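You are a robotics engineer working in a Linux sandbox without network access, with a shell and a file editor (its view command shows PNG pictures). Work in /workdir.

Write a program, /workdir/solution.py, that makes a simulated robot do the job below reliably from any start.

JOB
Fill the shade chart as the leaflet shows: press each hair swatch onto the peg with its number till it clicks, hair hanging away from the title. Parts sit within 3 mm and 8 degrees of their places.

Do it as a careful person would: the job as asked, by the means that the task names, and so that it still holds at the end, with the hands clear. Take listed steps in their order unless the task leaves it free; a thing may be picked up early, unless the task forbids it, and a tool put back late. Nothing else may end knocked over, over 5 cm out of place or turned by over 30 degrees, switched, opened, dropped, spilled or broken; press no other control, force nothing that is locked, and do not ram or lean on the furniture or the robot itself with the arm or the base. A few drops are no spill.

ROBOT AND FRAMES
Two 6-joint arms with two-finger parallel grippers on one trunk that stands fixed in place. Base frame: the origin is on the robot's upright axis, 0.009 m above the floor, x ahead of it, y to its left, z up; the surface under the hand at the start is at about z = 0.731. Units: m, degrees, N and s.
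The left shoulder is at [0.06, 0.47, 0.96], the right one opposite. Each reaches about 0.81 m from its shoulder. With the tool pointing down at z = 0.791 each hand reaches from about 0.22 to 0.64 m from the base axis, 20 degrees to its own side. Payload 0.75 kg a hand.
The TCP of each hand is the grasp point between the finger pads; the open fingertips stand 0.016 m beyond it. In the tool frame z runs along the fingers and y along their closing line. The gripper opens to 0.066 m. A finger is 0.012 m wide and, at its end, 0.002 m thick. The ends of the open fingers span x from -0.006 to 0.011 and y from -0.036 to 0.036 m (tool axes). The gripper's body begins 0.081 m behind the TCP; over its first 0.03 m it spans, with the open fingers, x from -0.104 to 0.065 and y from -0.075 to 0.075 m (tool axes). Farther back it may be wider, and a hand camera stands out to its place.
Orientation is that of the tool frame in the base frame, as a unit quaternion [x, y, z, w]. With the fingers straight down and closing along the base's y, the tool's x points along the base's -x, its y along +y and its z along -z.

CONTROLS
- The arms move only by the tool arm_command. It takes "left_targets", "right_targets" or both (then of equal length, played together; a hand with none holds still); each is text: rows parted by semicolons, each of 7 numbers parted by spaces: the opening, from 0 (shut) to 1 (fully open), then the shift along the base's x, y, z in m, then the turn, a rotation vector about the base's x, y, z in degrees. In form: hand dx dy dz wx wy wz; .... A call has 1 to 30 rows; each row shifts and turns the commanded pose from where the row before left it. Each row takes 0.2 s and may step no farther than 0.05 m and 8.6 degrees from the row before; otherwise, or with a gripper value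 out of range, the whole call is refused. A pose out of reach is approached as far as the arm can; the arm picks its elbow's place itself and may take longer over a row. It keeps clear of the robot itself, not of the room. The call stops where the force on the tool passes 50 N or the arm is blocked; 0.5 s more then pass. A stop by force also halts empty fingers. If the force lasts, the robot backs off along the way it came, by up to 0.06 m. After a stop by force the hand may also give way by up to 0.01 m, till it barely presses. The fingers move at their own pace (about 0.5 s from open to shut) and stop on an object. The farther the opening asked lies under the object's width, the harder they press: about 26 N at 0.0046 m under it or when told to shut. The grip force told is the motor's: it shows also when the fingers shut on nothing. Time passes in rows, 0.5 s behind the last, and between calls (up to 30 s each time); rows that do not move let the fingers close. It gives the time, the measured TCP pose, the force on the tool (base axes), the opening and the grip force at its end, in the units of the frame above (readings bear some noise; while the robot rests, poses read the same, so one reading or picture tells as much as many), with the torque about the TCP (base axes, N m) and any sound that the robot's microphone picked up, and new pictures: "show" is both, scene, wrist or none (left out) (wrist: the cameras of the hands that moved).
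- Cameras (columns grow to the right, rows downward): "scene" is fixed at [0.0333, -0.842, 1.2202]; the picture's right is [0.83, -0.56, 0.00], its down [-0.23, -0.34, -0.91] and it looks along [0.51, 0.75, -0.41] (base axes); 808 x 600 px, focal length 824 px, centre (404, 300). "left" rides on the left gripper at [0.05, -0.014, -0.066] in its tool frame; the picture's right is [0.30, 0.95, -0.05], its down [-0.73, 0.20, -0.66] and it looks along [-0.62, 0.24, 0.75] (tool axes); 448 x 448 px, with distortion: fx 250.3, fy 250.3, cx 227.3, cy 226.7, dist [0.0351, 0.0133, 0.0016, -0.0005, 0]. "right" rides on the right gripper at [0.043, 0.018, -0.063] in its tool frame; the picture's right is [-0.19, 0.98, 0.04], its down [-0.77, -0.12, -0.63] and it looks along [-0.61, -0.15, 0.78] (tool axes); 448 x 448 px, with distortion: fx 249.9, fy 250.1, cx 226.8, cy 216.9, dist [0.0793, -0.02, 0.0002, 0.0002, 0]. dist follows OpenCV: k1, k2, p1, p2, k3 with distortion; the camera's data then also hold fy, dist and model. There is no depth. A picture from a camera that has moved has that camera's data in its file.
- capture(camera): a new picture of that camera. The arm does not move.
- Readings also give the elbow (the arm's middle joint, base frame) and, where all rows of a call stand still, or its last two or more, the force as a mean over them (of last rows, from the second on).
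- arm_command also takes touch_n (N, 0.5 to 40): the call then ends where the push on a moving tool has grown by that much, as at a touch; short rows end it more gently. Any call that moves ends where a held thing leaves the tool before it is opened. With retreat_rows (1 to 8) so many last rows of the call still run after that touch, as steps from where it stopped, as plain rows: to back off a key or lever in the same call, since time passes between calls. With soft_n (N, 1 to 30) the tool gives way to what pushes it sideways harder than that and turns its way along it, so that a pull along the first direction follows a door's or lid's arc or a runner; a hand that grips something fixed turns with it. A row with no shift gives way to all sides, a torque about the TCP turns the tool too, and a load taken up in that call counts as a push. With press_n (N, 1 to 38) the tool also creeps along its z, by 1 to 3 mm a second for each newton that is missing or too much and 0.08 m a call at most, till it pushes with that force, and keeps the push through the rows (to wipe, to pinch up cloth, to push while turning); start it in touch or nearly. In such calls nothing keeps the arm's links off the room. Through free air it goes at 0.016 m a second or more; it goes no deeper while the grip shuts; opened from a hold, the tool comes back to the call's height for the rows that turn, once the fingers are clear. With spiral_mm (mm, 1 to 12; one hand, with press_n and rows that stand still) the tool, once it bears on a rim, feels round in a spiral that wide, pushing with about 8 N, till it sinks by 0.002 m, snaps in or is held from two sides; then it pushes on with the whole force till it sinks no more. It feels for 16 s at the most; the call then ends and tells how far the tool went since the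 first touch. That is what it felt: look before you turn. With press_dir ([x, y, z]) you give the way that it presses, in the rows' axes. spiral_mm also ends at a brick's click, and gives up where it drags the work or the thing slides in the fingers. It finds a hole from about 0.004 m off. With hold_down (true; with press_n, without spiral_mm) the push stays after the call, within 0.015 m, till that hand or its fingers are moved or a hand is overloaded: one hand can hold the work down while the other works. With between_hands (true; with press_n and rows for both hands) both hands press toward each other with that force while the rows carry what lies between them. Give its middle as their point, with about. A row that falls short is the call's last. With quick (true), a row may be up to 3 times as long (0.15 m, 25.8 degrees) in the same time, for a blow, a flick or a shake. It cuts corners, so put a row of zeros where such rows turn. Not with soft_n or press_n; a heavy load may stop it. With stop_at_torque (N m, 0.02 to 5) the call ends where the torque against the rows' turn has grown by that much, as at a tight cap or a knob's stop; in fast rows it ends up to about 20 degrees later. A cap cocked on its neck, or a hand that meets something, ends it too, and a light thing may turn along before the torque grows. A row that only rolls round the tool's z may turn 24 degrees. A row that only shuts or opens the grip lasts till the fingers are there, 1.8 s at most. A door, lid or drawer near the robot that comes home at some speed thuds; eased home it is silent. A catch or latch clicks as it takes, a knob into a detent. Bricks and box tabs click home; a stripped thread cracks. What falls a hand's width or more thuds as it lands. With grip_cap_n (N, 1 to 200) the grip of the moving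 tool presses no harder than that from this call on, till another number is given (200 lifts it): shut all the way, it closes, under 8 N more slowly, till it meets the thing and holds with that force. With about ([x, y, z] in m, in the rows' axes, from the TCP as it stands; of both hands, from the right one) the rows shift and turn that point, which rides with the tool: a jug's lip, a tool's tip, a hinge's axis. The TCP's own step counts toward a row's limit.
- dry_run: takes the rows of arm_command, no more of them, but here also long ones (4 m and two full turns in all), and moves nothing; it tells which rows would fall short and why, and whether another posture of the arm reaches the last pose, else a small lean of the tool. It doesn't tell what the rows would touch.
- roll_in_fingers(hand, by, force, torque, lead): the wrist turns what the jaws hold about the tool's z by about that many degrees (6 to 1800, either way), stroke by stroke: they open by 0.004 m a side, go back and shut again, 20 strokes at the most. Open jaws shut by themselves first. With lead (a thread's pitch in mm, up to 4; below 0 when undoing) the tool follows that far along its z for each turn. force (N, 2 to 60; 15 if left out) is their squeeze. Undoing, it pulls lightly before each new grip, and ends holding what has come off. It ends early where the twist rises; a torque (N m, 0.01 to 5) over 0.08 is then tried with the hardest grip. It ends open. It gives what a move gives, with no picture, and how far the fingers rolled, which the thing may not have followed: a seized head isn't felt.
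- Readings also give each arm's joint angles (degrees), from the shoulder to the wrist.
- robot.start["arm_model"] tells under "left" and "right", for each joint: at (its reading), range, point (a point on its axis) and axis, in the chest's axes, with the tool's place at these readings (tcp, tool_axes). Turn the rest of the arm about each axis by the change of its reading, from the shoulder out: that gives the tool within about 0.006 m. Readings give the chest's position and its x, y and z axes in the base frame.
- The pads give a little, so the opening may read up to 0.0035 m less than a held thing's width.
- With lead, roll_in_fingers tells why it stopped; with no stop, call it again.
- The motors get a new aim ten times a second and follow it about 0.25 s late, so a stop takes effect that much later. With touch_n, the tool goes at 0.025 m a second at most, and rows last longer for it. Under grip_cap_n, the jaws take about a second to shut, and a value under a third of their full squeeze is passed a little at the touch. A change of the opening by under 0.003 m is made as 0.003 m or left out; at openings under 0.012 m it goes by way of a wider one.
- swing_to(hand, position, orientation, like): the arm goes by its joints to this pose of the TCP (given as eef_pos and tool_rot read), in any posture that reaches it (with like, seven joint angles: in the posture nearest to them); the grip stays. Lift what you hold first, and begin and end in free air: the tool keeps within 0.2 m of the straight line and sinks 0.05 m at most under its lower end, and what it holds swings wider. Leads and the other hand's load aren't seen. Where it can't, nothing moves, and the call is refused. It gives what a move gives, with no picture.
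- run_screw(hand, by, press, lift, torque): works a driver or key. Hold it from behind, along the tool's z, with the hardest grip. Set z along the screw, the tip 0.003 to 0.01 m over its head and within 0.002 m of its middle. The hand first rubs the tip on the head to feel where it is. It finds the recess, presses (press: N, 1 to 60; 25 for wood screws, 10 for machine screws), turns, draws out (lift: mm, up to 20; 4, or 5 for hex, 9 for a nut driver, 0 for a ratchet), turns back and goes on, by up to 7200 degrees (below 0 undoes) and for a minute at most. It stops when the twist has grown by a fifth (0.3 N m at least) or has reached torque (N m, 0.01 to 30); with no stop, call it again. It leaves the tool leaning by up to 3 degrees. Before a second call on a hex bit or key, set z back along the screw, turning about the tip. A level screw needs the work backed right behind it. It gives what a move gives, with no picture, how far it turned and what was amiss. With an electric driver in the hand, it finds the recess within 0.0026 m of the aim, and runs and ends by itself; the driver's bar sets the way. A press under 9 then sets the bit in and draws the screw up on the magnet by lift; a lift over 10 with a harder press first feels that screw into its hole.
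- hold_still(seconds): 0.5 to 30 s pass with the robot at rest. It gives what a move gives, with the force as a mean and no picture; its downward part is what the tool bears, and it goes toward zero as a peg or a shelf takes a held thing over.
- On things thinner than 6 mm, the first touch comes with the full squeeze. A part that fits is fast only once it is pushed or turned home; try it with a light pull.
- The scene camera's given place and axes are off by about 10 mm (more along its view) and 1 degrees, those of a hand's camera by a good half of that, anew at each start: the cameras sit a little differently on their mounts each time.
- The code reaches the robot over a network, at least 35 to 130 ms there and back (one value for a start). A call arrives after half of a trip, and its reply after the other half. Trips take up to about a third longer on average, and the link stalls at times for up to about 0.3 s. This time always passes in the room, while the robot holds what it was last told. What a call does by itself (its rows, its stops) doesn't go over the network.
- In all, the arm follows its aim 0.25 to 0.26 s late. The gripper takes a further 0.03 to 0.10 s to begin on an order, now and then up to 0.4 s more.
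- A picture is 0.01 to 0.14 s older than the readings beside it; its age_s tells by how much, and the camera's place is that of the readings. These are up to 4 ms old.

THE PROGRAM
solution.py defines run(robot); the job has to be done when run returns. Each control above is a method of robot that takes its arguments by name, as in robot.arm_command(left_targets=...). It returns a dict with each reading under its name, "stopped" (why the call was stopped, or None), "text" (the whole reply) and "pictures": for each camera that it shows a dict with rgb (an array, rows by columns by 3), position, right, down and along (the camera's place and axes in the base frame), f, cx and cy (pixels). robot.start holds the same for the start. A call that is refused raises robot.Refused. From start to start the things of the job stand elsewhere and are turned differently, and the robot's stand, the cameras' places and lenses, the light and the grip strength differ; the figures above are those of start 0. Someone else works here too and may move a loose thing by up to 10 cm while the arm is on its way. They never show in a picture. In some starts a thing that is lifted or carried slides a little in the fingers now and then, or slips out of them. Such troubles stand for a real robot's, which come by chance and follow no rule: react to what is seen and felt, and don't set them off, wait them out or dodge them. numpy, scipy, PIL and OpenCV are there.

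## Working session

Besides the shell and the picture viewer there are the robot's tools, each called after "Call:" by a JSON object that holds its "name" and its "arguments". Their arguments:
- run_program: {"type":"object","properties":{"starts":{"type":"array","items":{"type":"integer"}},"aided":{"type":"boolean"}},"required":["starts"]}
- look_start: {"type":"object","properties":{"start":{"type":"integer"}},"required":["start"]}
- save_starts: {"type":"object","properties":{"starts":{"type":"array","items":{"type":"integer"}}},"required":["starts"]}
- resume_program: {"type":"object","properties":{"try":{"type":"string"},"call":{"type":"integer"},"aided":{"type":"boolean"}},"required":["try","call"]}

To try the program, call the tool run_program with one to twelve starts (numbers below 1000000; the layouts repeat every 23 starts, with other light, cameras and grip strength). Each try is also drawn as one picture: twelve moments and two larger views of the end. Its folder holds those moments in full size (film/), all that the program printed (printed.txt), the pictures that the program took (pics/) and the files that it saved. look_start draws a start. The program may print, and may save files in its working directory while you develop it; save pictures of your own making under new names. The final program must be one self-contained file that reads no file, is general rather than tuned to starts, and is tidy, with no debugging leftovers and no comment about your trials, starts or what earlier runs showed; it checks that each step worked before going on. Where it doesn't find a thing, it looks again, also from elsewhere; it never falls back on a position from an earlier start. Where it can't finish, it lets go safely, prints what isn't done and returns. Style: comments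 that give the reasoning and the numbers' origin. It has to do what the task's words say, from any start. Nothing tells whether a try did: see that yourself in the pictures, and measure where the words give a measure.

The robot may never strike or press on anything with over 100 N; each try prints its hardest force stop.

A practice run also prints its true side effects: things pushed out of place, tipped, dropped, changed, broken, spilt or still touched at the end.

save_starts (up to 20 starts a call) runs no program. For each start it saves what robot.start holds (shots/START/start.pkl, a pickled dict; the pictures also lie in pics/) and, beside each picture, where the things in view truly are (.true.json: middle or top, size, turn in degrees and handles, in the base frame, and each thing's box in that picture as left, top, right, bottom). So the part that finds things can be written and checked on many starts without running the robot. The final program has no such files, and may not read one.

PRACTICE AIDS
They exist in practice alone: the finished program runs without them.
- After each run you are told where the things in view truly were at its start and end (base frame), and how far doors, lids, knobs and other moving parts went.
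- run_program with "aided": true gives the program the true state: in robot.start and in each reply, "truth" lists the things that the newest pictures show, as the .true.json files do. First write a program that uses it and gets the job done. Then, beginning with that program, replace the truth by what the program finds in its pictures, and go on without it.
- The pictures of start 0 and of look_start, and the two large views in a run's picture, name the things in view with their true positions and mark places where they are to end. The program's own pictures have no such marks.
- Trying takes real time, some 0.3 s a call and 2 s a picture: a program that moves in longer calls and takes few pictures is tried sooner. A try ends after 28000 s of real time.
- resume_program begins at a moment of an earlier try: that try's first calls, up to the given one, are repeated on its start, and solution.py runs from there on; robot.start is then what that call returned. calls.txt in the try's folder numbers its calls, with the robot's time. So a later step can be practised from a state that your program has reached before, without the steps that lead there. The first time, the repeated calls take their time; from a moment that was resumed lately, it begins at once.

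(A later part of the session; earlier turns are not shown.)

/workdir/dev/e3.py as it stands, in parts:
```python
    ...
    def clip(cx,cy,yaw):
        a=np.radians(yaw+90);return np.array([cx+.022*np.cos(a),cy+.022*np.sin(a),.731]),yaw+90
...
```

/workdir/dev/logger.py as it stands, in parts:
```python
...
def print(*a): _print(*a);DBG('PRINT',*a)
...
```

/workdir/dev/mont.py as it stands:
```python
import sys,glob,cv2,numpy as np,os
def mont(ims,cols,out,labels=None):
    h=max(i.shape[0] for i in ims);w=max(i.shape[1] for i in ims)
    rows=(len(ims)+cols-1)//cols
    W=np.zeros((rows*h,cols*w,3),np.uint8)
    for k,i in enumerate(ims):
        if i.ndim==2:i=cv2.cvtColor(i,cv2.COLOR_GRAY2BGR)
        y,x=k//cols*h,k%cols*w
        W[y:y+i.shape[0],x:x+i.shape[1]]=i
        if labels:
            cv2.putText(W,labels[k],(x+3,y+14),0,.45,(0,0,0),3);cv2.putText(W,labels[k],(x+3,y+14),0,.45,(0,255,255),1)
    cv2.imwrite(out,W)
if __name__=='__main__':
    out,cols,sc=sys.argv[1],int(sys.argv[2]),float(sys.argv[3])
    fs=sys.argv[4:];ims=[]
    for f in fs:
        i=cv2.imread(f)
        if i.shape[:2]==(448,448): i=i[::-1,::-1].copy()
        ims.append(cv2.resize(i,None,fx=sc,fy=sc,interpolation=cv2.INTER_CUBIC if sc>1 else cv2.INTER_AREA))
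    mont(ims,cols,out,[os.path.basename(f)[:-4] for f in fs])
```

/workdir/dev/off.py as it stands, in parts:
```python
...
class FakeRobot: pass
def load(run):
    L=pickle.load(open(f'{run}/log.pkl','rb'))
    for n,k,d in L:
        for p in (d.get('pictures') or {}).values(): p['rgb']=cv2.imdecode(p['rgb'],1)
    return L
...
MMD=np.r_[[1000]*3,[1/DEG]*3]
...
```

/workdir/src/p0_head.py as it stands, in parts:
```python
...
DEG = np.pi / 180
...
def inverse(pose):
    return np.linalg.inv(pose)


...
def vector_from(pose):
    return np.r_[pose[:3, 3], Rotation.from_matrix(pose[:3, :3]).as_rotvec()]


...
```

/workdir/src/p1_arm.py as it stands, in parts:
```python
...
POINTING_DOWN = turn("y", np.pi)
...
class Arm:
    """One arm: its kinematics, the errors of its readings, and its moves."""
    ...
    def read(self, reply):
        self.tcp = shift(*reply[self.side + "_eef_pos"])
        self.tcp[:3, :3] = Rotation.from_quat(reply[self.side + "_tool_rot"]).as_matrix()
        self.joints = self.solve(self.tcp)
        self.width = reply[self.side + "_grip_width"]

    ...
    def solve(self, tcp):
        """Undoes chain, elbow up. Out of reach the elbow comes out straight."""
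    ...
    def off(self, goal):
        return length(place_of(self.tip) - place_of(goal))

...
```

```bash
cd /workdir && cat src/p8_job.py dev/logger.py dev/mk.py dev/off.py dev/f3.py; ls runs
```

```text
# ---------------------------------------------------------------------------
# The work
# ---------------------------------------------------------------------------

DRAWN_IN = 0.375    # the chart's x at which a hand reaches every peg with a pitch of 20 degrees
# How far a held swatch may be from where it was taken. It can slide and nod between the pads.
IN_HAND = [0.003, 0.001, 0.003, 1.5 * DEG, 6 * DEG, 1.5 * DEG]


class Job:
    def __init__(self, scene):
        self.scene, self.chart, self.planner = scene, scene.chart, Planner(scene)
        self.clicked = set()

    def pick(self, swatch, grasp):
        arm, scene, scale = grasp.arm, self.scene, self.chart.scale
        view = scene.look_from(arm, swatch.pose @ grasp.tip @ shift(z=-0.055))
        spotted = spot_swatches(view, swatch.pose, 0.015, scale)
        if not spotted:
            scene.loose.remove(swatch)
            scene.take_in(view)
            raise Setback("the swatch is not where it was")
        swatch.merit, swatch.pose = spotted[0]
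        swatch.readings += read_swatch(view, swatch.pose, scale)
        goal = swatch.pose @ grasp.tip
        arm.opening = grasp.width + PLAY
        arm.settle(goal @ shift(z=-0.022), within=0.002, tries=2)
        arm.settle(goal)
        if arm.off(goal) > 0.003:
            raise Setback("the fingers do not get down beside the swatch")
        held = inverse(arm.tip) @ swatch.pose
        arm.grip(0)
        if abs(arm.width - grasp.width) > (0.002 if grasp.firm else 0.008):
            raise Setback("the fingers did not close on the swatch")
        arm.move(shift(z=0.02) @ arm.tip @ shift(z=-0.01), stride=0.012)
        return held

    def in_hand(self, view, held):
        pose, merit = fit_swatch(view, view.tip @ held, self.chart.scale, IN_HAND)
        DBG('in_hand', merit, vector_from(inverse(view.tip @ held) @ pose) * MMD)
        if merit < 0.7:
            raise Setback("the swatch has shifted in the fingers")
        return inverse(view.tip) @ pose

    def let_go(self, arm):
        arm.grip(min(arm.width + PLAY, FULL_OPENING))
        arm.move(shift(z=0.03) @ arm.tip @ shift(z=-0.02), stride=0.012)

    def set_down(self, arm, swatch, held, spot):
        self.scene.travel(arm, shift(z=0.03) @ spot @ inverse(held))
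        held = self.in_hand(arm.look(), held)
        arm.settle(shift(z=0.01) @ spot @ inverse(held), tries=1)
        arm.settle(spot @ inverse(held), within=0.0015, tries=2)
        swatch.pose = flatten(arm.tip @ held, spot[2, 3])
        self.let_go(arm)

    def press_home(self, arm, swatch, held, peg):
        scene, chart = self.scene, self.chart
        scene.travel(arm, shift(z=0.03) @ chart.seat(peg) @ inverse(held))
        for height in (0.014, 0.010):
            view = arm.look()
            DBG('chart moved', scene.see_chart(view) * 1000)
            held = self.in_hand(view, held)
            goal = chart.seat(peg) @ inverse(held)
            arm.settle(shift(z=height) @ goal, within=0.0007)
        drive({arm: arm.path(arm.tip, shift(z=0.001) @ goal, stride=0.003)}, loaded=True)
        DBG('entered', vector_from(inverse(chart.seat(peg)) @ arm.tip @ held) * MMD)
        reply = arm.stay(10, press_n=30, spiral_mm=3, press_dir=[0, 0, -1])
        DBG('pressed', vector_from(inverse(chart.seat(peg)) @ arm.tip @ held) * MMD,
            [l for l in reply["text"].split("\n") if l.startswith(("the ", "heard", "stopped"))])
        if "snap" in reply["text"]:
            self.clicked.add(peg)
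        self.let_go(arm)
        view = arm.look()
        DBG('chart moved', scene.see_chart(view) * 1000)
        pose, merit = fit_swatch(view, chart.seat(peg), chart.scale, [0.003] * 3 + [5 * DEG] * 3)
        DBG('seated', merit, vector_from(inverse(chart.seat(peg)) @ pose) * MMD)
        scene.loose.remove(swatch)
        scene.filled.add(peg)

    def advance(self, peg, seat, may_press):
        swatch = self.scene.swatch_for(peg, self.last)
        self.last = swatch.pose
        grasp, spot = self.planner.next_move(swatch, seat, may_press)
        DBG('PLAN', peg, grasp, swatch.pose, spot)
        held = self.pick(swatch, grasp)
        if spot is None:
            self.press_home(grasp.arm, swatch, held, peg)
        else:
            self.set_down(grasp.arm, swatch, held, spot)

    def fill(self, peg):
        for _ in range(6):
            try:
                self.advance(peg, self.chart.seat(peg), True)
            except Setback as setback:
                print(peg, setback)
                for arm in self.scene.arms:
                    if arm.tip[2, 3] < self.chart.table + 0.1:
                        self.let_go(arm)
            if peg in self.scene.filled:
                return

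    def slide_chart(self, goal):
        scene, chart = self.scene, self.chart
        for _ in range(6):
            try:
                self.slide_once(goal)
            except Setback as setback:
                print(setback)
            drive({arm: arm.tip[None] for arm in scene.arms})
            for arm in scene.arms:
                arm.grip(min(arm.width + PLAY, FULL_OPENING))
            for arm in scene.arms:
                arm.move(shift(z=0.06) @ arm.tip)
            arm.grip(FULL_OPENING)
            DBG('chart moved', scene.see_chart(arm.look()) * 1000, chart.pose)
            if apart(chart.pose, goal) < 0.012:
                return

    def slide_once(self, goal):
        scene, chart = self.scene, self.chart
        holds = {}
        for arm, peg in zip(scene.arms, (LAST_ROW[0], LAST_ROW[-1])):
            holds[arm] = chart.seat(peg, shift(z=0.0052)) @ stance(0, 15 * DEG) @ shift(z=0.003)
        for arm in scene.arms:
            scene.park(arm)
        for arm, hold in holds.items():
            arm.opening = FULL_OPENING
            scene.glide(arm, chart.pose @ hold @ shift(z=-0.05))
            DBG('chart moved', scene.see_chart(arm.look()) * 1000)
            arm.opening = 2 * PEG[1] + PLAY
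            arm.settle(chart.pose @ hold @ shift(z=-0.015), within=0.002, tries=2)
            arm.settle(chart.pose @ hold)
            arm.grip(0)
            if abs(arm.width - 2 * PEG[1] * chart.scale) > 0.003:
                raise Setback("the fingers did not close on the peg")
        way = poses_within(chart, chart.pose, goal)
        for leg in np.array_split(way, len(way) // 15 + 1):
            reply = drive({arm: leg @ hold for arm, hold in holds.items()}, loaded=True)
            chart.pose = leg[-1]
            for arm, hold in holds.items():
                DBG('slid', vector_from(inverse(leg[-1] @ hold) @ arm.tip) * MMD, arm.width, reply[arm.side + '_wrist_force'])

    def do(self):
        scene, chart, planner = self.scene, self.chart, self.planner
        home = self.last = chart.pose
        near = shift(DRAWN_IN - home[0, 3]) @ home
        planner.berths = [near]
        for _ in range(6):
            for peg, swatch in scene.matches().items():
                if planner.leeway(swatch.pose) < 0:
                    self.advance(peg, chart.seat(peg, home if peg in LAST_ROW else near), False)
                    break
        self.slide_chart(near)
        planner.berths = [home]
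        for peg in range(8):
            self.fill(peg)
        self.slide_chart(shift(-0.01) @ home)
        planner.berths = []
        for peg in LAST_ROW:
            self.fill(peg)
        print(sorted(scene.filled), sorted(self.clicked))


def run(robot):
    scene = Scene(robot)
    scene.get_bearings()
    Job(scene).do()
    for arm in scene.arms:
        scene.park(arm)


import pickle as _pickle
np.set_printoptions(precision=1,suppress=True,linewidth=200)
MMD=np.r_[[1000]*3,[1/DEG]*3]
_DBG=open('dbg.txt','w')
def _fmt(a):
    if isinstance(a,Grasp):
        y,n,r=Rotation.from_matrix((a.tip@POINTING_DOWN)[:3,:3]).as_euler('ZYX')/DEG
        return '%s(%d,%d%s%s)'%(a.arm.side[0].upper(),abs(round(y)),round(-n),',r%d'%round(r) if abs(r)>1 else '',',hair%d'%(a.tip[0,3]*1000) if a.tip[0,3]<-.02 else '')
    if isinstance(a,np.ndarray) and a.shape==(4,4): return '<%.0f %.0f %.0f %.0fd>'%(*a[:3,3]*1000,yaw_of(a)/DEG)
    if isinstance(a,float): return '%.3g'%a
    return str(a)
def DBG(*a):
    _DBG.write('%d %.0fs %s\n'%(len(_LOG.log)-1,max(x[2].get('time_s',0) for x in _LOG.log[-3:]),' '.join(map(_fmt,a))));_DBG.flush()
_settle=Arm.settle
def _s(self,goal,**k):
    n=len(_LOG.log);_settle(self,goal,**k);DBG('   settle',len(_LOG.log)-n,(place_of(self.tip)-place_of(goal))*1000)
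Arm.settle=_s
_grip=Arm.grip
def _g(self,o):
    _grip(self,o);DBG('   grip',o*1000.,self.width*1000)
Arm.grip=_g
_print=print
def print(*a): _print(*a);DBG('PRINT',*a)
class _Logged:
    def __init__(self, robot):
        self._r=robot; self.start=robot.start; self.Refused=robot.Refused; self.log=[('start',{},self._slim(robot.start))]
    def _slim(self,d):
        d=dict(d)
        if d.get('pictures'):
            d['pictures']={c:dict(p,rgb=cv2.imencode('.png',p['rgb'])[1]) for c,p in d['pictures'].items()}
        return d
    def __getattr__(self,n):
        f=getattr(self._r,n)
        def g(**k):
            d=f(**k); self.log.append((n,k,self._slim(d)))
            h=[l for l in d['text'].split('\n') if l.startswith('heard')]
            if h: DBG('   ',h)
            return d
        return g
_run=run
_LOG=None
_bear=Scene.get_bearings
def _b(self):
    _bear(self)
    _pickle.dump(({a.side:{k:getattr(a,k) for k in 'base_error joint_error sag tip_in_tool camera'.split()} for a in self.arms},self.chart.pose,self.chart.scale,self.leaflet.__dict__,[summary(f) for f in self.fields],[(w.pose,w.merit,summary(w.readings)) for w in self.loose if w.readings]),open('cal.pkl','wb'))
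    DBG('bearings',self.chart.pose,self.chart.scale,len(self.loose),sorted(self.matches()))
Scene.get_bearings=_b
def run(robot):
    global _LOG
    _LOG=r=_Logged(robot)
    try: _run(r)
    finally: _pickle.dump(r.log,open('log.pkl','wb'))
"""mk.py [exp.py [run_dir]]: builds solution.py = src + experiment + logger, with the run's calibration embedded"""
import sys,glob,base64
t=''.join(open(f).read() for f in sorted(glob.glob('/workdir/src/p*.py')))
if len(sys.argv)>2:
    t+='''

_STATE=%r
def restore(robot):
    import base64,pickle
    robot.start['pictures']={h:dict(position=[0,0,0],right=X,down=Y,along=Z) for h in ('left','right')}
    S=Scene(robot);P,S.chart.pose,S.chart.scale,*rest=pickle.loads(base64.b64decode(_STATE))
    for a in S.arms: a.__dict__.update(P[a.side])
    if rest:
        S.leaflet=Leaflet.__new__(Leaflet);S.leaflet.__dict__.update(rest[0])
        S.fields=[[Reading(*f,1000.)] for f in rest[1]]
        for pose,merit,r in rest[2]:
            S.loose.append(Swatch(pose,merit));S.loose[-1].readings=[Reading(*r,30.)]
    return S
'''%base64.b64encode(open(sys.argv[2]+'/cal.pkl','rb').read())
if len(sys.argv)>1: t+='\n\n'+open(sys.argv[1]).read()
open('/workdir/solution.py','w').write(t+open('/workdir/dev/logger.py').read())
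compile(open('/workdir/solution.py').read(),'solution.py','exec')
import sys,pickle,glob,json,time,os
sys.path.insert(0,'/workdir/dev')
from mont import mont
for f in sorted(glob.glob('/workdir/src/p*.py')): exec(compile(open(f).read(),f,'exec'))
np.set_printoptions(precision=2,suppress=True,linewidth=220)
class FakeRobot: pass
def load(run):
    L=pickle.load(open(f'{run}/log.pkl','rb'))
    for n,k,d in L:
        for p in (d.get('pictures') or {}).values(): p['rgb']=cv2.imdecode(p['rgb'],1)
    return L
def survey(s):
    L=load(f'/workdir/runs/006_start{s}');r=FakeRobot();r.start=L[0][2]
    arms={h:Arm(r,h) for h in ('left','right')};V=[]
    for n,k,d in L[1:]:
        if n=='capture':
            V.append(View(d['pictures'][k['camera']],arms[k['camera']]));V[-1].truth=d['truth']
        else:
            for a in arms.values(): a.read(d)
    return arms,V,r.start['truth'],L
STARTS=[1,2,3,4,5,6,7,8,9,10,11,23]
def calibrated(s):
    arms,V,truth,L=survey(s);P,pose,scale=pickle.load(open('/workdir/dev/cal.pkl','rb'))[s]
    for h,a in arms.items(): a.__dict__.update(P[h])
    for v in V: v.locate()
    chart=Chart();chart.pose,chart.scale=pose,scale
    return arms,V,chart,truth,L
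MMD=np.r_[[1000]*3,[1/DEG]*3]
def replay(run):
    run=glob.glob(f'/workdir/runs/{run}')[0]
    L=pickle.load(open(f'{run}/log.pkl','rb'));r=FakeRobot();r.start=L[0][2];S=Scene(r)
    P,S.chart.pose,S.chart.scale,*rest=pickle.load(open(f'{run}/cal.pkl','rb'))
    for a in S.arms: a.__dict__.update(P[a.side])
    S.leaflet=Leaflet.__new__(Leaflet);S.leaflet.__dict__.update(rest[0]);S.fields=[[Reading(*f,1000.)] for f in rest[1]]
    S.log=L;S.caps=[i for i,x in enumerate(L) if x[0]=='capture' and x[1]['camera']!='scene']
    if 'truth' in r.start:
        c=[t for t in r.start['truth'] if t['name']=='shade chart'][0]
        S.G=S.chart.pose@inverse(level(*c['centre'][:2],c['foot_top_z'][0]+.016*S.chart.scale,(c['yaw']+90)*DEG))
    def view(i):
        h=L[i][1]['camera'];a=S.arms[h=='right'];j=i
        while h+'_eef_pos' not in L[j][2]: j-=1
        a.read(L[j][2]);p=dict(L[i][2]['pictures'][h]);p['rgb']=cv2.imdecode(p['rgb'],1);v=View(p,a);v.truth=L[i][2].get('truth')
        c=[t for t in v.truth or [] if t['name']=='shade chart']
        v.chart=flatten(S.G@level(*c[0]['centre'],(c[0]['yaw']+90)*DEG),S.chart.pose[2,3]) if c else None
        return v
    S.view=view
    return S
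def draw(v,fits=(),k=1):
    im=cv2.resize(v.picture['rgb'][...,::-1].astype(np.uint8),None,fx=k,fy=k,interpolation=cv2.INTER_CUBIC)
    for f in fits:
        for u,s,g in zip(v.pixels(carry(f.pose,f.outline.points)),f.seen,f.found):
            cv2.circle(im,tuple(((u+.5)*k-.5).round().astype(int).tolist()),1,(0,255,0) if g else (0,0,255) if s else (255,128,0),-1)
    return im[::-1,::-1].copy()
exec(open('/workdir/dev/off.py').read())
run,h,lo,hi=sys.argv[1],sys.argv[2],int(sys.argv[3]),int(sys.argv[4])
L=pickle.load(open(f'/workdir/runs/{run}/log.pkl','rb'));r=FakeRobot();r.start=L[0][2]
a=Arm(r,h);aim=a.tcp.copy()
for i,(n,k,d) in enumerate(L):
    if h+'_targets' not in k: continue
    q0=a.solve(aim);j0=a.joints;p0=aim[:3,3].copy();t0=a.tcp[:3,3].copy()
    rows=k[h+'_targets'].split(';')
    for row in rows:
        v=np.array(row.split(),float);aim[:3,3]+=v[1:4];aim[:3,:3]=Rotation.from_rotvec(v[4:]*DEG).as_matrix()@aim[:3,:3]
    a.read(d);q=a.solve(aim)
    if lo<=i<=hi: print(i,'%2d'%len(rows),'daim',((q-q0)/DEG)[[0,1,2,4]].round(1),'dq',((a.joints-j0)/DEG)[[0,1,2,4]].round(1),'lead',((q-a.joints)/DEG)[[0,1,2,4]],'cart',((aim-a.tcp)[:3,3]*1000).round(1),d[h+'_wrist_force'],d['stopped'] or '')
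    if d['stopped']: aim=a.tcp.copy()
002_start0
003_start0
004_start0
005_start0
006_start1
006_start10
006_start11
006_start2
006_start23
006_start3
006_start4
006_start5
006_start6
006_start7
006_start8
006_start9
007_start1
008_start1
009_start1
010_start1
010_start3
```

View /workdir/start0/pics/000_scene.png

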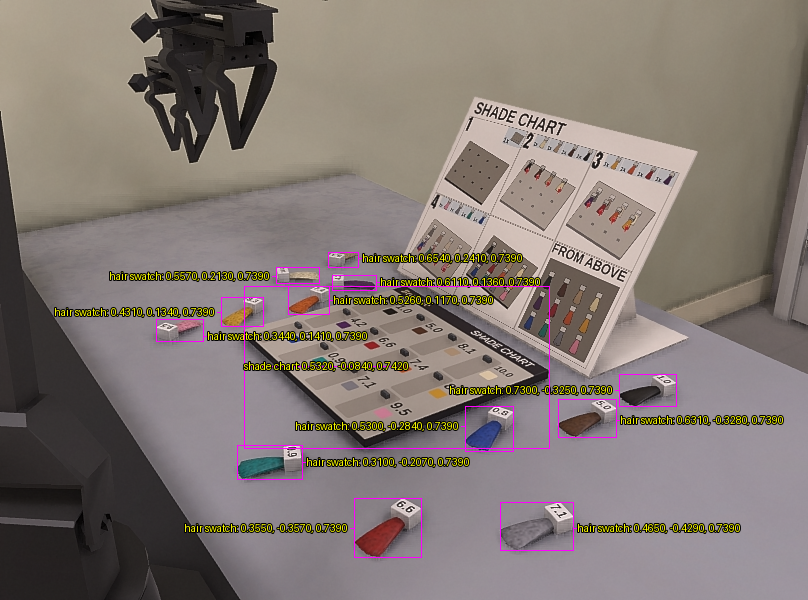

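```bash
cd /workdir && head -150 runs/010_start1/dbg.txt
```

```text
54 0s bearings <533 48 755 1d> 1.07 12 [0, 1, 2, 3, 4, 5, 6, 7, 8, 9, 10, 11]
57 0s chart moved 0.11
58 105s    settle 1 [-0.3 -0.9  1.7]
59 106s    settle 1 [-0.4  0.2  0.5]
60 108s    grip 0 12.7
62 0s chart moved 0.401
64 114s    settle 2 [-1.1 -0.8 -4. ]
65 116s    settle 1 [ 0.  -0.1  0.2]
66 117s    grip 0 12.7
67 120s slid [-5.1 -0.9  1.4  0.6 -0.6 -0.3] 0.0127 [11.0, -10.2, -6.9]
67 120s slid [-8.5  0.1  2.2 -0.3 -0.7  0. ] 0.0127 [11.6, 13.3, -5.1]
68 124s slid [-2.7 -0.6  0.6  0.1 -0.5 -0.6] 0.0127 [8.2, -11.0, -9.6]
68 124s slid [-6.4  0.7  1.6 -0.3 -0.9 -0.1] 0.0127 [9.3, 13.0, -6.0]
69 127s slid [-2.6 -0.5 -0.   0.1 -0.2 -0.4] 0.0127 [7.8, -10.9, -11.2]
69 127s slid [-6.4  1.   1.4 -0.7 -0.7 -0.1] 0.0127 [8.4, 12.8, -8.0]
70 130s slid [-2.4 -0.  -0.8 -0.  -0.4 -0.5] 0.0127 [6.1, -10.7, -10.6]
70 130s slid [-5.5  1.8  0.7 -0.2 -0.8 -0.1] 0.0127 [7.2, 15.0, -10.6]
72 133s    grip 25.7 25.8
73 134s    grip 25.7 25.8
76 138s    grip 66 65.7
77 0s chart moved 6.28 <381 50 755 2d>
77 0s PLAN 0 L(0,0) <526 402 738 29d> None
81 148s    settle 1 [-0.2  0.  -0.3]
84 152s    settle 3 [-0.5 -0.1 -1.5]
85 153s    grip 0 25.1
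88 0s PRINT 0 the chart is not where it was
89 159s    grip 38.1 37.9
90 161s PLAN 0 L(0,0) <526 402 738 29d> None
92 0s PRINT 0 the swatch is not where it was
93 167s    grip 66 65.9
151 0s PRINT 0 its swatch is nowhere to be seen
209 0s PRINT 0 its swatch is nowhere to be seen
267 0s PRINT 0 its swatch is nowhere to be seen
325 0s PRINT 0 its swatch is nowhere to be seen
325 0s PLAN 1 R(0,-5) <516 -199 738 -173d> <309 -19 755 2d>
330 770s    settle 2 [ -2.7  -2.8 -11.4]
332 772s    settle 2 [0.1 0.4 0.4]
333 773s    grip 0 25.1
336 0s in_hand 0.861 [ 1.1 -0.4  0.1 -0.4 -5.7  0.3]
337 783s    settle 1 [-2.3 -2.2 -8.7]
339 785s    settle 2 [-0.8 -0.3  0.8]
340 786s    grip 38.1 37.9
341 788s PLAN 1 L(0,0) <308 -19 755 2d> None
346 799s    settle 2 [-1.8  2.  -6.1]
349 802s    settle 3 [-0.5  1.   0.2]
350 804s    grip 0 25.1
353 0s PRINT 1 the chart is not where it was
354 810s    grip 38.1 38.1
355 812s PLAN 1 L(0,0) <308 -20 755 1d> None
357 0s PRINT 1 the swatch is not where it was
358 819s    grip 66 65.9
367 0s PLAN 1 L(0,0) <467 110 755 6d> None
369 0s PRINT 1 the swatch is not where it was
370 858s    grip 66 65.9
373 0s PLAN 1 L(0,0) <467 109 755 5d> None
375 0s PRINT 1 the swatch is not where it was
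376 872s    grip 66 65.9
379 0s PLAN 1 L(0,0) <466 109 755 6d> None
381 0s PRINT 1 the swatch is not where it was
382 886s    grip 66 65.9
383 888s PLAN 2 L(0,20) <676 349 738 -4d> None
386 893s    settle 1 [1.  0.6 0.4]
387 894s    settle 1 [-0.5 -0.   0. ]
388 896s    grip 0 25.1
391 0s PRINT 2 the chart is not where it was
392 903s    grip 38.1 37.9
393 904s PLAN 2 L(0,20) <676 349 738 -4d> None
395 0s PRINT 2 the swatch is not where it was
396 911s    grip 66 65.9
415 0s PLAN 2 L(0,15) <471 40 755 21d> None
417 0s PRINT 2 the swatch is not where it was
418 957s    grip 66 65.9
421 0s PLAN 2 L(0,15) <471 40 755 18d> None
423 0s PRINT 2 the swatch is not where it was
424 971s    grip 66 65.9
427 0s PLAN 2 L(0,15) <471 40 755 18d> None
429 0s PRINT 2 the swatch is not where it was
430 986s    grip 66 65.9
433 0s PLAN 2 L(0,15) <468 49 755 20d> None
435 0s PRINT 2 the swatch is not where it was
436 1000s    grip 66 65.9
437 1001s PLAN 3 R(0,5) <452 -242 738 -35d> None
442 1012s    settle 2 [-3.  -1.5 -7.3]
443 1013s    settle 1 [-0.5 -0.7 -0.5]
444 1014s    grip 0 25.1
447 0s PRINT 3 the chart is not where it was
448 1020s    grip 38.1 37.9
449 1022s PLAN 3 R(0,5) <452 -241 738 -35d> None
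451 0s PRINT 3 the swatch is not where it was
452 1028s    grip 66 65.9
477 0s PLAN 3 R(0,10) <477 -56 755 -1d> None
479 0s PRINT 3 the swatch is not where it was
480 1091s    grip 66 65.9
483 0s PLAN 3 R(0,10) <473 -53 755 3d> None
485 0s PRINT 3 the swatch is not where it was
486 1104s    grip 66 65.9
489 0s PLAN 3 R(0,10) <474 -53 755 3d> None
491 0s PRINT 3 the swatch is not where it was
492 1118s    grip 66 65.9
495 0s PLAN 3 R(0,10) <473 -53 755 3d> None
497 0s PRINT 3 the swatch is not where it was
498 1131s    grip 66 65.9
499 1132s PLAN 4 R(0,-5) <505 -302 738 168d> <309 -19 755 2d>
503 1142s    settle 2 [ 0.2 -0.1  0. ]
506 1146s    settle 3 [ 0.1  0.4 -0.4]
507 1147s    grip 0 25.1
510 0s in_hand 0.86 [-0.  -0.6  0.2 -0.8 -1.6  0.3]
511 1156s    settle 1 [ 1.5  1.6 -1.1]
513 1158s    settle 2 [1.  0.8 0.7]
514 1160s    grip 38.1 38.1
515 1162s PLAN 4 L(0,0) <310 -18 755 2d> None
520 1173s    settle 2 [ 0.3 -0.4 -0.1]
523 1177s    settle 3 [ 0.5  1.1 -3.1]
523 1177s PRINT 4 the fingers do not get down beside the swatch
524 1178s    grip 52.1 51.9
525 1180s PLAN 4 L(0,0) <309 -18 755 1d> None
529 1185s    settle 2 [-1.6  0.5 -2.7]
532 1188s    settle 3 [-1.5  2.2 -1.3]
533 1190s    grip 0 25.1
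536 0s PRINT 4 the chart is not where it was
537 1195s    grip 38.1 38.1
538 1197s PLAN 4 L(0,0) <309 -19 755 1d> None
540 0s PRINT 4 the swatch is not where it was
541 1204s    grip 66 65.9
550 0s PLAN 4 L(0,0) <386 183 755 4d> None
553 1242s    settle 1 [-0.2  1.4  1. ]
556 1246s    settle 3 [-1.5  1.  -1.3]
557 1247s    grip 0 25.1
560 0s PRINT 4 the chart is not where it was
561 1252s    grip 38.1 38.1
562 1254s PLAN 4 L(0,0) <385 182 755 4d> None
564 0s PRINT 4 the swatch is not where it was
565 1260s    grip 66 65.9
566 1262s PLAN 5 L(180,0) <375 282 738 -162d> None
570 1267s    settle 2 [-2.   0.9 -0.3]
571 1268s    settle 1 [-0.2  0.6  0.4]
572 1270s    grip 0 25.1
576 0s PRINT 5 the chart is not where it was
577 1281s    grip 38.1 38.1
578 1282s PLAN 5 L(180,0) <375 281 738 -162d> None
581 0s PRINT 5 the swatch is not where it was
582 1293s    grip 66 65.9
585 0s PLAN 5 L(0,0) <388 101 755 0d> None
588 1304s    settle 1 [-0.8  0.4 -1. ]
591 1307s    settle 3 [-0.2  0.8 -0.1]
592 1309s    grip 0 25.1
595 0s PRINT 5 the chart is not where it was
596 1315s    grip 38.1 37.9
597 1317s PLAN 5 L(0,0) <388 103 755 1d> None
599 0s PRINT 5 the swatch is not where it was
```

```bash
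cd /workdir && grep -B6 "do not get down" runs/010_start1/dbg.txt | head -60;  grep -B6 "do not get down" runs/010_start3/dbg.txt | head -60
```

```text
511 1156s    settle 1 [ 1.5  1.6 -1.1]
513 1158s    settle 2 [1.  0.8 0.7]
514 1160s    grip 38.1 38.1
515 1162s PLAN 4 L(0,0) <310 -18 755 2d> None
520 1173s    settle 2 [ 0.3 -0.4 -0.1]
523 1177s    settle 3 [ 0.5  1.1 -3.1]
523 1177s PRINT 4 the fingers do not get down beside the swatch
--
628 1369s    settle 1 [-2.4 -1.5 -4.2]
629 1370s    settle 1 [ 0.6 -0.4 -0.2]
630 1372s    grip 38.1 37.9
631 1374s PLAN 6 R(0,10) <551 -280 738 120d> None
634 1384s    settle 1 [ 1.3 -0.3  1.1]
637 1387s    settle 3 [-2.4 -2.6 -4.2]
637 1387s PRINT 6 the fingers do not get down beside the swatch
123 214s    settle 1 [ 3.6 -0.1 -0.5]
125 216s    settle 2 [1.4 0.5 2. ]
126 217s    grip 34.6 34.5
127 219s PLAN 0 L(0,0) <313 2 752 -8d> None
132 232s    settle 2 [-1.2  1.5 -2.8]
135 235s    settle 3 [-1.3  1.4 -3. ]
135 235s PRINT 0 the fingers do not get down beside the swatch
--
509 1114s PLAN 3 R(0,0) <555 -361 737 7d> None
511 0s PRINT 3 the swatch is not where it was
512 1120s    grip 66 65.6
535 0s PLAN 3 R(0,0) <434 -102 752 19d> None
539 1175s    settle 2 [ -3.6  -3.7 -11.4]
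542 1178s    settle 3 [2.4 0.  1.9]
542 1178s PRINT 3 the fingers do not get down beside the swatch
543 1180s    grip 48.9 48.6
544 1182s PLAN 3 R(0,0) <434 -103 752 19d> None
548 1187s    settle 2 [-3.  -3.4 -3.3]
551 1190s    settle 3 [1.9 1.4 2.1]
551 1190s PRINT 3 the fingers do not get down beside the swatch
--
656 1366s PLAN 5 R(0,10) <410 -240 737 30d> None
658 0s PRINT 5 the swatch is not where it was
659 1372s    grip 66 66
678 0s PLAN 5 R(180,-5) <432 -51 752 -89d> None
682 1422s    settle 2 [-0.7  0.  -5.1]
685 1425s    settle 3 [2.1 1.2 1.8]
685 1425s PRINT 5 the fingers do not get down beside the swatch
--
768 0s PLAN 6 R(0,0) <380 -44 752 -9d> None
770 0s PRINT 6 the swatch is not where it was
771 1630s    grip 66 65.6
772 1631s PLAN 7 L(0,5) <533 236 737 163d> <301 -67 752 -9d>
778 1647s    settle 2 [ -4.2   1.2 -12.3]
781 1650s    settle 3 [-2.7  1.1 -2.8]
781 1650s PRINT 7 the fingers do not get down beside the swatch
--
811 1701s PLAN 7 R(0,-5) <301 -69 752 -10d> None
813 0s PRINT 7 the swatch is not where it was
814 1708s    grip 66 66
815 1709s PLAN 7 R(0,0) <360 -115 752 -11d> None
819 1715s    settle 2 [-1.4 -2.  -1.8]
822 1719s    settle 3 [ 0.2 -0.7 -3.3]
822 1719s PRINT 7 the fingers do not get down beside the swatch
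```

```bash
cd /workdir && python3 dev/f3.py 010_start1 right 325 340; echo; python3 dev/f3.py 010_start1 left 341 352; echo;  python3 dev/f3.py 010_start1 left 515 535; echo; python3 dev/f3.py 010_start1 right 625 638; echo; python3 dev/f3.py 010_start3 right 534 552
```

```text
326 30 daim [ 30.8  27.2 -31.5  -9.7] dq [ 30.8  28.8 -33.1  -7.7] lead [-0.02 -0.44  0.98 -2.58] cart [ 3.4  2.3 -0.2] [-9.5, -4.9, 0.8] 
327  5 daim [ 2.   4.  -6.2  1.9] dq [ 2.1  3.9 -6.4  2. ] lead [-0.15 -0.38  1.13 -2.62] cart [ 2.9  2.  -1.4] [-10.2, -6.3, 1.4] 
329  4 daim [ 0.1  3.3  1.6 -5.6] dq [ 0.1  3.1  1.5 -5.6] lead [-0.12 -0.22  1.19 -2.61] cart [ 1.9  1.4 -2.8] [3.1, 2.1, 2.3] 
330  3 daim [ 0.  -1.4  0.3 -0.1] dq [ 0.  -0.1  0.1 -0. ] lead [-0.13 -1.59  1.36 -2.65] cart [4.4 4.  9.1] [7.4, 3.9, -4.5] 
331  3 daim [-0.3  2.8 -1.  -2.3] dq [-0.1  1.4 -0.5 -2.3] lead [-0.35 -0.21  0.82 -2.63] cart [ 4.4  1.5 -1. ] [-3.8, -2.1, 2.1] 
332  2 daim [-0.  -0.   0.3  0.2] dq [-0.   0.  -0.   0.2] lead [-0.32 -0.27  1.2  -2.63] cart [ 3.  -0.2 -2.3] [-4.5, -1.6, 2.0] 
333  3 daim [0. 0. 0. 0.] dq [ 0.  0. -0.  0.] lead [-0.34 -0.3   1.21 -2.63] cart [ 2.6  0.5 -2.1] [-4.5, -3.0, 2.1] 
334  4 daim [ 0.1 -4.6 -0.2  4. ] dq [-0.  -2.9  0.   3.8] lead [-0.21 -2.01  1.05 -2.45] cart [ 6.5  4.7 14.4] [5.2, 3.1, -6.4] 
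335 30 daim [ 27.3   5.6 -12.7  19.9] dq [ 27.1   2.2 -10.1  16.6] lead [ 0.02  1.36 -1.53  0.85] cart [ 0.7  1.6 -5.1] [1.1, 2.0, 3.3] 
337  5 daim [-1.7  4.   1.1 -3. ] dq [-1.4  3.7  0.8 -2.6] lead [-0.28  1.61 -1.27  0.47] cart [ 1.5 -0.3 -8.8] [0.4, 0.0, 9.1] 
338  2 daim [-0.1 -0.4  0.7 -1.7] dq [-0.2 -0.3  0.8 -1.1] lead [-0.15  1.51 -1.33 -0.12] cart [ 3.3  1.6 -8.1] [2.4, 4.6, 12.0] 
339  2 daim [ 0.2  0.1 -0.2 -0.6] dq [ 0.1 -0.  -0.1 -0.3] lead [ 0.    1.66 -1.48 -0.36] cart [ 3.4  2.8 -9. ] [-6.7, -11.0, 13.5] 
340  3 daim [0. 0. 0. 0.] dq [ 0.   0.4  0.3 -0.7] lead [-0.04  1.3  -1.76  0.29] cart [ 2.9  3.9 -4.1] [-5.2, -7.2, 9.4] 

343 17 daim [-60.1  63.3 -75.5  12.2] dq [-59.7  63.8 -74.7  11.3] lead [ 0.16  0.24 -0.07 -0.39] cart [ 0.4 -1.1 -2. ] [-6.8, 13.1, 0.8] 
345  4 daim [ 0.1  2.7  1.5 -4.1] dq [-0.1  2.5  1.1 -3.7] lead [ 0.33  0.53  0.32 -0.71] cart [-0.1  0.9 -6.7] [0.5, -1.4, 3.4] 
346  2 daim [ 0.1 -1.4 -0.8  0.6] dq [ 0.1  0.  -0.   0. ] lead [ 0.36 -0.88 -0.46 -0.15] cart [ 3.4 -4.4 10.8] [2.2, -3.0, -4.3] 
347  4 daim [ 0.   2.9  0.6 -3. ] dq [ 0.   1.6 -0.1 -2.4] lead [ 0.38  0.43  0.24 -0.71] cart [ 1.5  1.1 -5.4] [-0.9, 2.4, 3.2] 
348  2 daim [ 0.  -0.2  0.5  0.2] dq [-0.   0.   0.7 -0.1] lead [ 0.42  0.24  0.08 -0.37] cart [ 1.6  0.8 -2.8] [3.1, -5.5, 1.7] 
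349  2 daim [ 0.  -0.2 -0.9  0.4] dq [ 0.1 -0.1 -0.4  0.6] lead [ 0.39  0.06 -0.33 -0.57] cart [ 2.7 -2.7  1.1] [0.3, -1.2, 0.3] 
350  3 daim [0. 0. 0. 0.] dq [ 0.   0.  -0.1 -0.3] lead [ 0.36  0.02 -0.27 -0.23] cart [ 2.  -1.5  1.2] [3.7, -8.0, 0.6] 
351  4 daim [ 0.  -3.7 -0.9  3.9] dq [ 0.1 -2.1 -1.   3.9] lead [ 0.31 -1.58 -0.22 -0.2 ] cart [ 3.2 -5.1 16.4] [2.1, -2.7, -6.4] 
352  9 daim [21.5  1.4 -0.7  0.7] dq [21.8 -0.9 -0.4  0.6] lead [-0.01  0.74 -0.43 -0.08] cart [-0.6 -1.6 -5. ] [-1.2, 1.9, 2.3] 

517 18 daim [-61.6  64.7 -72.6   7.9] dq [-61.5  64.  -70.3   6.6] lead [ 0.14  0.73 -0.96 -0.06] cart [ 1.8 -2.9 -2.2] [-6.6, 13.7, 0.9] 
519  5 daim [ 0.4  3.2 -0.4 -3.9] dq [ 0.3  3.5 -1.  -3.4] lead [ 0.33  0.43 -0.39 -0.56] cart [ 2.1 -2.  -2.2] [-2.5, 3.3, 2.0] 
520  2 daim [ 0.2 -0.8  0.8  0.4] dq [ 0.1  0.  -0.   0.6] lead [ 0.41 -0.4   0.47 -0.75] cart [ 1.3 -0.7  1.6] [1.6, -3.4, -0.6] 
521  4 daim [ 0.1  2.9  1.  -3. ] dq [ 0.2  1.9  1.2 -3. ] lead [ 0.31  0.57  0.25 -0.72] cart [-0.2  0.8 -6.7] [1.1, -2.8, 3.2] 
522  2 daim [-0.2 -0.4 -0.6  0. ] dq [ 0.   0.2 -0.2 -0.1] lead [ 0.05 -0.03 -0.17 -0.6 ] cart [ 0.2 -3.4  1.2] [0.7, -0.3, 1.0] 
523  2 daim [-0.1 -0.9 -0.   0.3] dq [-0.  -0.   0.1 -0.1] lead [-0.06 -0.93 -0.29 -0.21] cart [ 0.4 -5.7 10.5] [2.3, -5.6, -4.3] 
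524  3 daim [0. 0. 0. 0.] dq [0. 0. 0. 0.] lead [-0.06 -0.93 -0.29 -0.21] cart [ 0.4 -5.7 10.5] [2.4, -4.7, -3.1] 
525  6 daim [ 0.  -4.4 -1.8  6.1] dq [ 0.  -3.4 -2.3  6.5] lead [-0.05 -1.86  0.26 -0.63] cart [ 0.6 -5.6 16.7] [0.4, -0.5, -5.7] 
526  4 daim [-0.1 -1.5  0.2  1. ] dq [-0.1 -1.6 -0.6  0.9] lead [-0.12 -1.8   1.13 -0.54] cart [-2.5 -1.4 11.6] [8.7, -14.8, -4.2] 
528  6 daim [-0.   4.   2.5 -4.8] dq [-0.1  1.9  3.1 -4.5] lead [-0.1   0.25  0.57 -0.87] cart [-3.2 -0.8 -5.3] [-0.1, 3.0, 2.4] 
529  2 daim [ 0.1  0.8 -0.8 -0.1] dq [-0.1  0.8 -0.3 -0.6] lead [ 0.05  0.22  0.05 -0.43] cart [-1.5 -1.4 -2.4] [-1.8, 2.9, 2.8] 
530  4 daim [ 0.2  2.   0.  -2.6] dq [ 0.1  1.9  0.1 -2.7] lead [ 0.16  0.32 -0.03 -0.29] cart [-0.3 -0.3 -3. ] [1.6, -4.2, 2.2] 
531  2 daim [ 0.   0.1 -0.1  0.6] dq [-0.  -0.   0.5 -0.1] lead [ 0.24  0.41 -0.61  0.37] cart [ 0.3 -0.7 -1.1] [2.6, -6.0, 1.1] 
532  2 daim [ 0.1  0.1 -0.6  0.7] dq [ 0.  -0.  -0.   0.6] lead [ 0.31  0.57 -1.18  0.41] cart [ 1.4 -3.   0.2] [-7.2, 12.7, 1.6] 
533  3 daim [0. 0. 0. 0.] dq [-0.   0.1 -0.5  0.5] lead [ 0.32  0.51 -0.67 -0.04] cart [ 1.  -2.  -1.7] [-4.0, 8.8, 3.3] 
534  4 daim [ 0.  -4.  -0.9  3.6] dq [ 0.1 -1.6 -1.7  4. ] lead [ 0.2  -1.94  0.14 -0.48] cart [ 2.7 -5.3 18.1] [-0.6, -0.2, -7.1] 
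535 10 daim [ 21.6 -20.   39.3 -18.3] dq [ 21.7 -22.8  39.2 -18.1] lead [ 0.14  0.9   0.21 -0.75] cart [-0.7  0.9 -7.8] [2.4, -2.0, 2.5] 

625  4 daim [ 0.1 -5.4  3.1  1.7] dq [ 0.  -3.5  2.7  1.6] lead [ 0.31 -1.39 -1.44  0.97] cart [ 7.2  3.6 24.1] [18.5, 6.2, -6.7] 
626 14 daim [12.5 -9.7 20.6 20.1] dq [ 13.  -11.4  19.5  21.1] lead [-0.19  0.26 -0.36  0.02] cart [ 1.  -0.4 -1.2] [2.1, 1.4, 3.5] 
628  6 daim [-0.6  3.1  1.2 -3.8] dq [-0.4  2.8  1.8 -4.2] lead [-0.35  0.58 -0.97  0.38] cart [ 1.5 -0.2 -2.1] [0.5, 1.0, 2.6] 
629  2 daim [-0.2  1.1 -0.9 -0.9] dq [-0.2  0.9 -0.6 -0.8] lead [-0.3   0.84 -1.26  0.28] cart [ 2.   1.2 -3.4] [-11.1, -6.3, 9.0] 
630  3 daim [0. 0. 0. 0.] dq [ 0.   0.1 -0.2  0.3] lead [-0.32  0.77 -1.08 -0.07] cart [ 2.4  1.3 -3.6] [-5.1, -3.8, 0.3] 
631  6 daim [ 1.1 -6.4 -0.5  5.6] dq [ 0.8 -4.4 -0.1  5.1] lead [-0.03 -1.19 -1.48  0.42] cart [ 7.4  5.9 17.2] [1.1, 0.2, -5.5] 
632 29 daim [-14.8   2.4  -8.    6.3] dq [-14.9   2.  -10.5   8.6] lead [ 0.11 -0.78  0.99 -1.88] cart [3.3 0.3 2. ] [-6.2, -1.2, 1.7] 
634  6 daim [ 0.5  0.6  6.8 -9.9] dq [ 0.2  0.5  5.9 -9. ] lead [ 0.34 -0.67  1.89 -2.81] cart [ 0.1  2.3 -2.8] [2.4, 1.0, 4.1] 
635  4 daim [ 0.4  3.2  1.2 -3.4] dq [ 0.2  2.2  1.5 -3.1] lead [ 0.59  0.34  1.67 -3.16] cart [ -2.1   3.7 -10.9] [-1.5, -2.3, 15.4] 
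636  2 daim [ 0.2 -1.4  0.1 -0.5] dq [ 0. -0. -0.  0.] lead [ 0.81 -1.08  1.76 -3.63] cart [3.2 7.2 1.7] [-0.2, -0.7, 9.2] 
637  2 daim [ 0.2 -0.5  0.  -0.5] dq [ 0.  -0.   0.1 -0.1] lead [ 0.98 -1.52  1.72 -3.95] cart [5.3 9.6 6. ] [-2.8, -2.3, 7.5] 
638  3 daim [0. 0. 0. 0.] dq [ 0.1 -0.3  0.7 -0.8] lead [ 0.92 -1.19  1.07 -3.13] cart [5.3 9.6 6.1] [-8.0, -3.8, 7.2] 

534 21 daim [10.   5.5 -8.6 13.1] dq [10.4  4.7 -7.3 11.4] lead [-0.26  0.76 -0.9  -0.09] cart [ 4.9  1.9 -1.5] [-5.3, -5.8, -0.3] 
536  9 daim [ -2.3  28.3 -37.6   0.7] dq [ -2.2  27.8 -35.9  -0.4] lead [-0.36  1.28 -2.61  1.02] cart [9.5 0.9 0.6] [-9.0, -8.9, 1.1] 
538  5 daim [-0.2  2.9  2.1 -4.8] dq [-0.2  3.1  0.9 -4.6] lead [-0.41  1.02 -1.41  0.83] cart [ 5.4 -2.7 -2.8] [1.8, 2.1, 3.2] 
539  3 daim [-0.1 -1.4  0.6  0.5] dq [ 0.  -0.   0.5  0.5] lead [-0.51 -0.37 -1.26  0.75] cart [7.7 0.4 9.1] [8.3, 8.2, -3.8] 
540  3 daim [-0.1  2.2  0.6 -3.1] dq [-0.3  0.9  0.  -2. ] lead [-0.3   0.94 -0.72 -0.34] cart [ 4.4 -1.1 -5.3] [0.3, 2.0, 12.3] 
541  2 daim [ 0.2 -0.1  0.5 -1. ] dq [ 0.1 -0.1  0.2 -1. ] lead [-0.15  0.95 -0.48 -0.3 ] cart [ 2.4 -1.5 -6.6] [1.5, 1.3, 12.3] 
542  2 daim [0.1 0.1 0.2 0.2] dq [-0.1 -0.2  0.4 -0.4] lead [ 0.04  1.22 -0.61  0.26] cart [-0.7 -1.2 -8.4] [-1.4, -2.7, 12.5] 
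543  3 daim [0. 0. 0. 0.] dq [ 0.4  0.  -0.1 -0.1] lead [-0.34  1.2  -0.52  0.36] cart [ 1.2 -4.3 -8.6] [1.1, 1.7, 9.3] 
544  6 daim [ 0.  -6.1 -2.1  6.1] dq [-0.  -3.6 -1.3  5.8] lead [-0.32 -1.3  -1.34  0.64] cart [ 9.4  2.  18.2] [1.0, -0.1, -5.8] 
545  4 daim [-0.4 -1.2 -0.6  1.6] dq [-0.4 -1.2 -1.1  1.9] lead [-0.27 -1.33 -0.85  0.29] cart [ 7.3  1.4 16.2] [0.7, -0.1, -5.6] 
547  6 daim [ 0.1  4.2  2.  -4.7] dq [-0.   2.1  2.2 -5.1] lead [-0.15  0.83 -1.01  0.69] cart [ 2.2 -0.9 -2.8] [1.0, 0.8, 3.6] 
548  2 daim [ 0.1  1.  -0.8  0.8] dq [-0.   1.  -0.1  0.8] lead [-0.01  0.84 -1.79  0.68] cart [5.2 2.4 0.6] [-9.9, -8.7, 1.7] 
549  4 daim [ 0.1  2.2 -0.3 -3.2] dq [ 0.2  2.2 -0.7 -2.6] lead [-0.11  0.84 -1.37  0.08] cart [ 5.2  1.9 -1.5] [-11.6, -11.1, 7.2] 
550  2 daim [-0.2  0.   0.9  0. ] dq [-0.1 -0.  -0.  -0. ] lead [-0.23  0.86 -0.49  0.11] cart [ 1.8 -2.3 -5.7] [-4.4, -4.3, 11.7] 
551  2 daim [0.1 0.  0.4 0. ] dq [-0. -0.  0. -0.] lead [-0.16  0.92 -0.15  0.17] cart [-0.5 -3.4 -7.6] [5.5, 4.4, 11.5] 
552  3 daim [0. 0. 0. 0.] dq [ 0.4 -0.   0.1 -0.2] lead [-0.53  0.96 -0.26  0.39] cart [ 1.7 -6.1 -7.5] [4.3, 5.8, 9.0] 
```

```bash
cd /workdir && cat > dev/g1.py <<'E'
exec(open('/workdir/dev/off.py').read())
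def calls(run,h):
    L=pickle.load(open(f'/workdir/runs/{run}/log.pkl','rb'));r=FakeRobot();r.start=L[0][2]
    a=Arm(r,h);t0=a.tcp.copy();P=np.zeros(3);R=np.eye(3);out=[]
    for i,(n,k,d) in enumerate(L):
        if d.get('stopped'): print('stop',i,d['stopped']);break
        if h+'_targets' not in k: continue
        Ps=[P.copy()];Rs=[R.copy()]
        for row in k[h+'_targets'].split(';'):
            v=np.array(row.split(),float);P=P+v[1:4];R=Rotation.from_rotvec(v[4:]*DEG).as_matrix()@R;Ps.append(P);Rs.append(R)
        j0=a.joints;a.read(d)
        out.append(dict(i=i,P=np.array(Ps),R=np.array(Rs),j0=j0,j=a.joints,F=np.array(d[h+'_wrist_force']),M=np.array(d[h+'_moment']),z=a.tcp[2,3],q=np.array(d[h+'_joint angles'])))
    return a,t0,out
if __name__=='__main__':
  D={}
  for run in ('010_start1','010_start3'):
    for h in ('left','right'):
        a,t0,C=calls(run,h);a.robot=None;D[run,h]=(a.__dict__,t0,C)
  pickle.dump(D,open('/workdir/dev/calls.pkl','wb'))
E
python3 dev/g1.py; cat > dev/g2.py <<'E'
exec(open('/workdir/dev/off.py').read())
D=pickle.load(open('/workdir/dev/calls.pkl','rb'))
def lever(q):
    q=np.moveaxis(q,-1,0);fore=q[1]+q[2]
    hand = np.cos(fore) * np.cos(q[4]) - np.sin(fore) * np.cos(q[3]) * np.sin(q[4])
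    elbow = np.cos(fore) + 0.25 * hand
    roll = np.cos(fore) * np.sin(q[3]) * np.sin(q[4])
    wrist = np.cos(fore) * np.cos(q[3]) * np.cos(q[4]) - np.sin(fore) * np.sin(q[4])
    return np.stack([0*fore,1.6*np.cos(q[1])+elbow,elbow,-roll,wrist,0*fore],-1)
RES={}
for key,(ad,t0,C) in D.items():
    a=Arm.__new__(Arm);a.__dict__.update(ad)
    def aims(P,R,x):
        T=np.tile(np.eye(4),(len(P),1,1));T[:,:3,3]=t0[:3,3]+P+x[:3];T[:,:3,:3]=R@t0[:3,:3]@Rotation.from_rotvec(x[3:6]).as_matrix();return a.solve(T)
    B=np.array([.2,1,.6,.3,.4,.4])*DEG
    st=np.zeros(6);S=[];V=[]
    for c in C:
        q=aims(c['P'],c['R'],np.zeros(6))
        for dq in np.diff(q,axis=0): st=np.clip(st+dq,-1.5*B,1.5*B)
        S.append(np.where(np.abs(st)>1.49*B,np.sign(st),0));V.append(q[-2]-q[-3] if len(q)>2 else 0*st)
    S=np.array(S);V=np.array(V);P=np.array([c['P'][-1] for c in C]);R=np.array([c['R'][-1] for c in C]);J=np.array([c['j'] for c in C]);free=np.array([c['z']>.785 for c in C])
    W=(S!=0)&free[:,None]
    def res(x): return ((aims(P,R,x)-J-x[6:12]*lever(J)-S*x[12:18])/DEG)
    f=least_squares(lambda x:np.r_[res(x)[W],x*.1],np.zeros(18),loss='soft_l1',f_scale=.2)
    r=res(f.x)
    print(key,'start rot',vector_from(inverse(t0)@POINTING_DOWN)[3:]/DEG,'offset',f.x[:6]*MMD,'\n  sag',f.x[6:12]/DEG,'band',f.x[12:]/DEG,'rms',[round(float(r[W[:,j],j].std()),2) for j in range(6)],W.sum(0))
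    RES[key]=(f.x,aims(P,R,f.x)-J,S,V,J,W)
pickle.dump(RES,open('/workdir/dev/res.pkl','wb'))
import matplotlib;matplotlib.use('Agg');import matplotlib.pyplot as plt
E
python3 dev/g2.py
```

```text
('010_start1', 'left') start rot [ 0.46 -0.92 -0.11] offset [ 0.47 -2.75 10.91  0.42 -0.89 -0.04] 
  sag [ 0.   -0.59 -0.43 -0.57 -0.27  0.  ] band [0.11 0.79 0.44 0.13 0.19 0.15] rms [0.3, 0.3, 0.4, 0.17, 0.33, 0.38] [228 255 236 181 235 238]
('010_start1', 'right') start rot [-0.69 -0.57  0.11] offset [ 0.36  0.09  7.27 -0.78 -0.67  0.12] 
  sag [ 0.   -0.54 -0.42 -0.72 -0.53  0.  ] band [0.06 0.75 0.36 0.08 0.17 0.13] rms [0.16, 0.28, 0.37, 0.18, 0.36, 0.25] [225 230 219 190 213 221]
('010_start3', 'left') start rot [ 0.57 -0.69 -0.23] offset [-0.65 -2.79 10.09  0.62 -0.9   0.2 ] 
  sag [-0.   -0.59 -0.44 -0.62 -0.08 -0.  ] band [0.09 0.82 0.39 0.13 0.19 0.12] rms [0.18, 0.26, 0.32, 0.18, 0.29, 0.3] [176 191 170 146 193 176]
('010_start3', 'right') start rot [-0.8  -0.57  0.23] offset [-1.01  2.69  7.5  -0.81 -0.75 -0.04] 
  sag [ 0.   -0.62 -0.43 -0.3  -0.28  0.  ] band [0.08 0.77 0.38 0.11 0.16 0.18] rms [0.22, 0.27, 0.37, 0.14, 0.33, 0.28] [174 195 188 144 197 174]Traceback (most recent call last):
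  File "/workdir/dev/g2.py", line 29, in <module>
    import matplotlib;matplotlib.use('Agg');import matplotlib.pyplot as plt
    ^^^^^^^^^^^^^^^^^
ModuleNotFoundError: No module named 'matplotlib'
```

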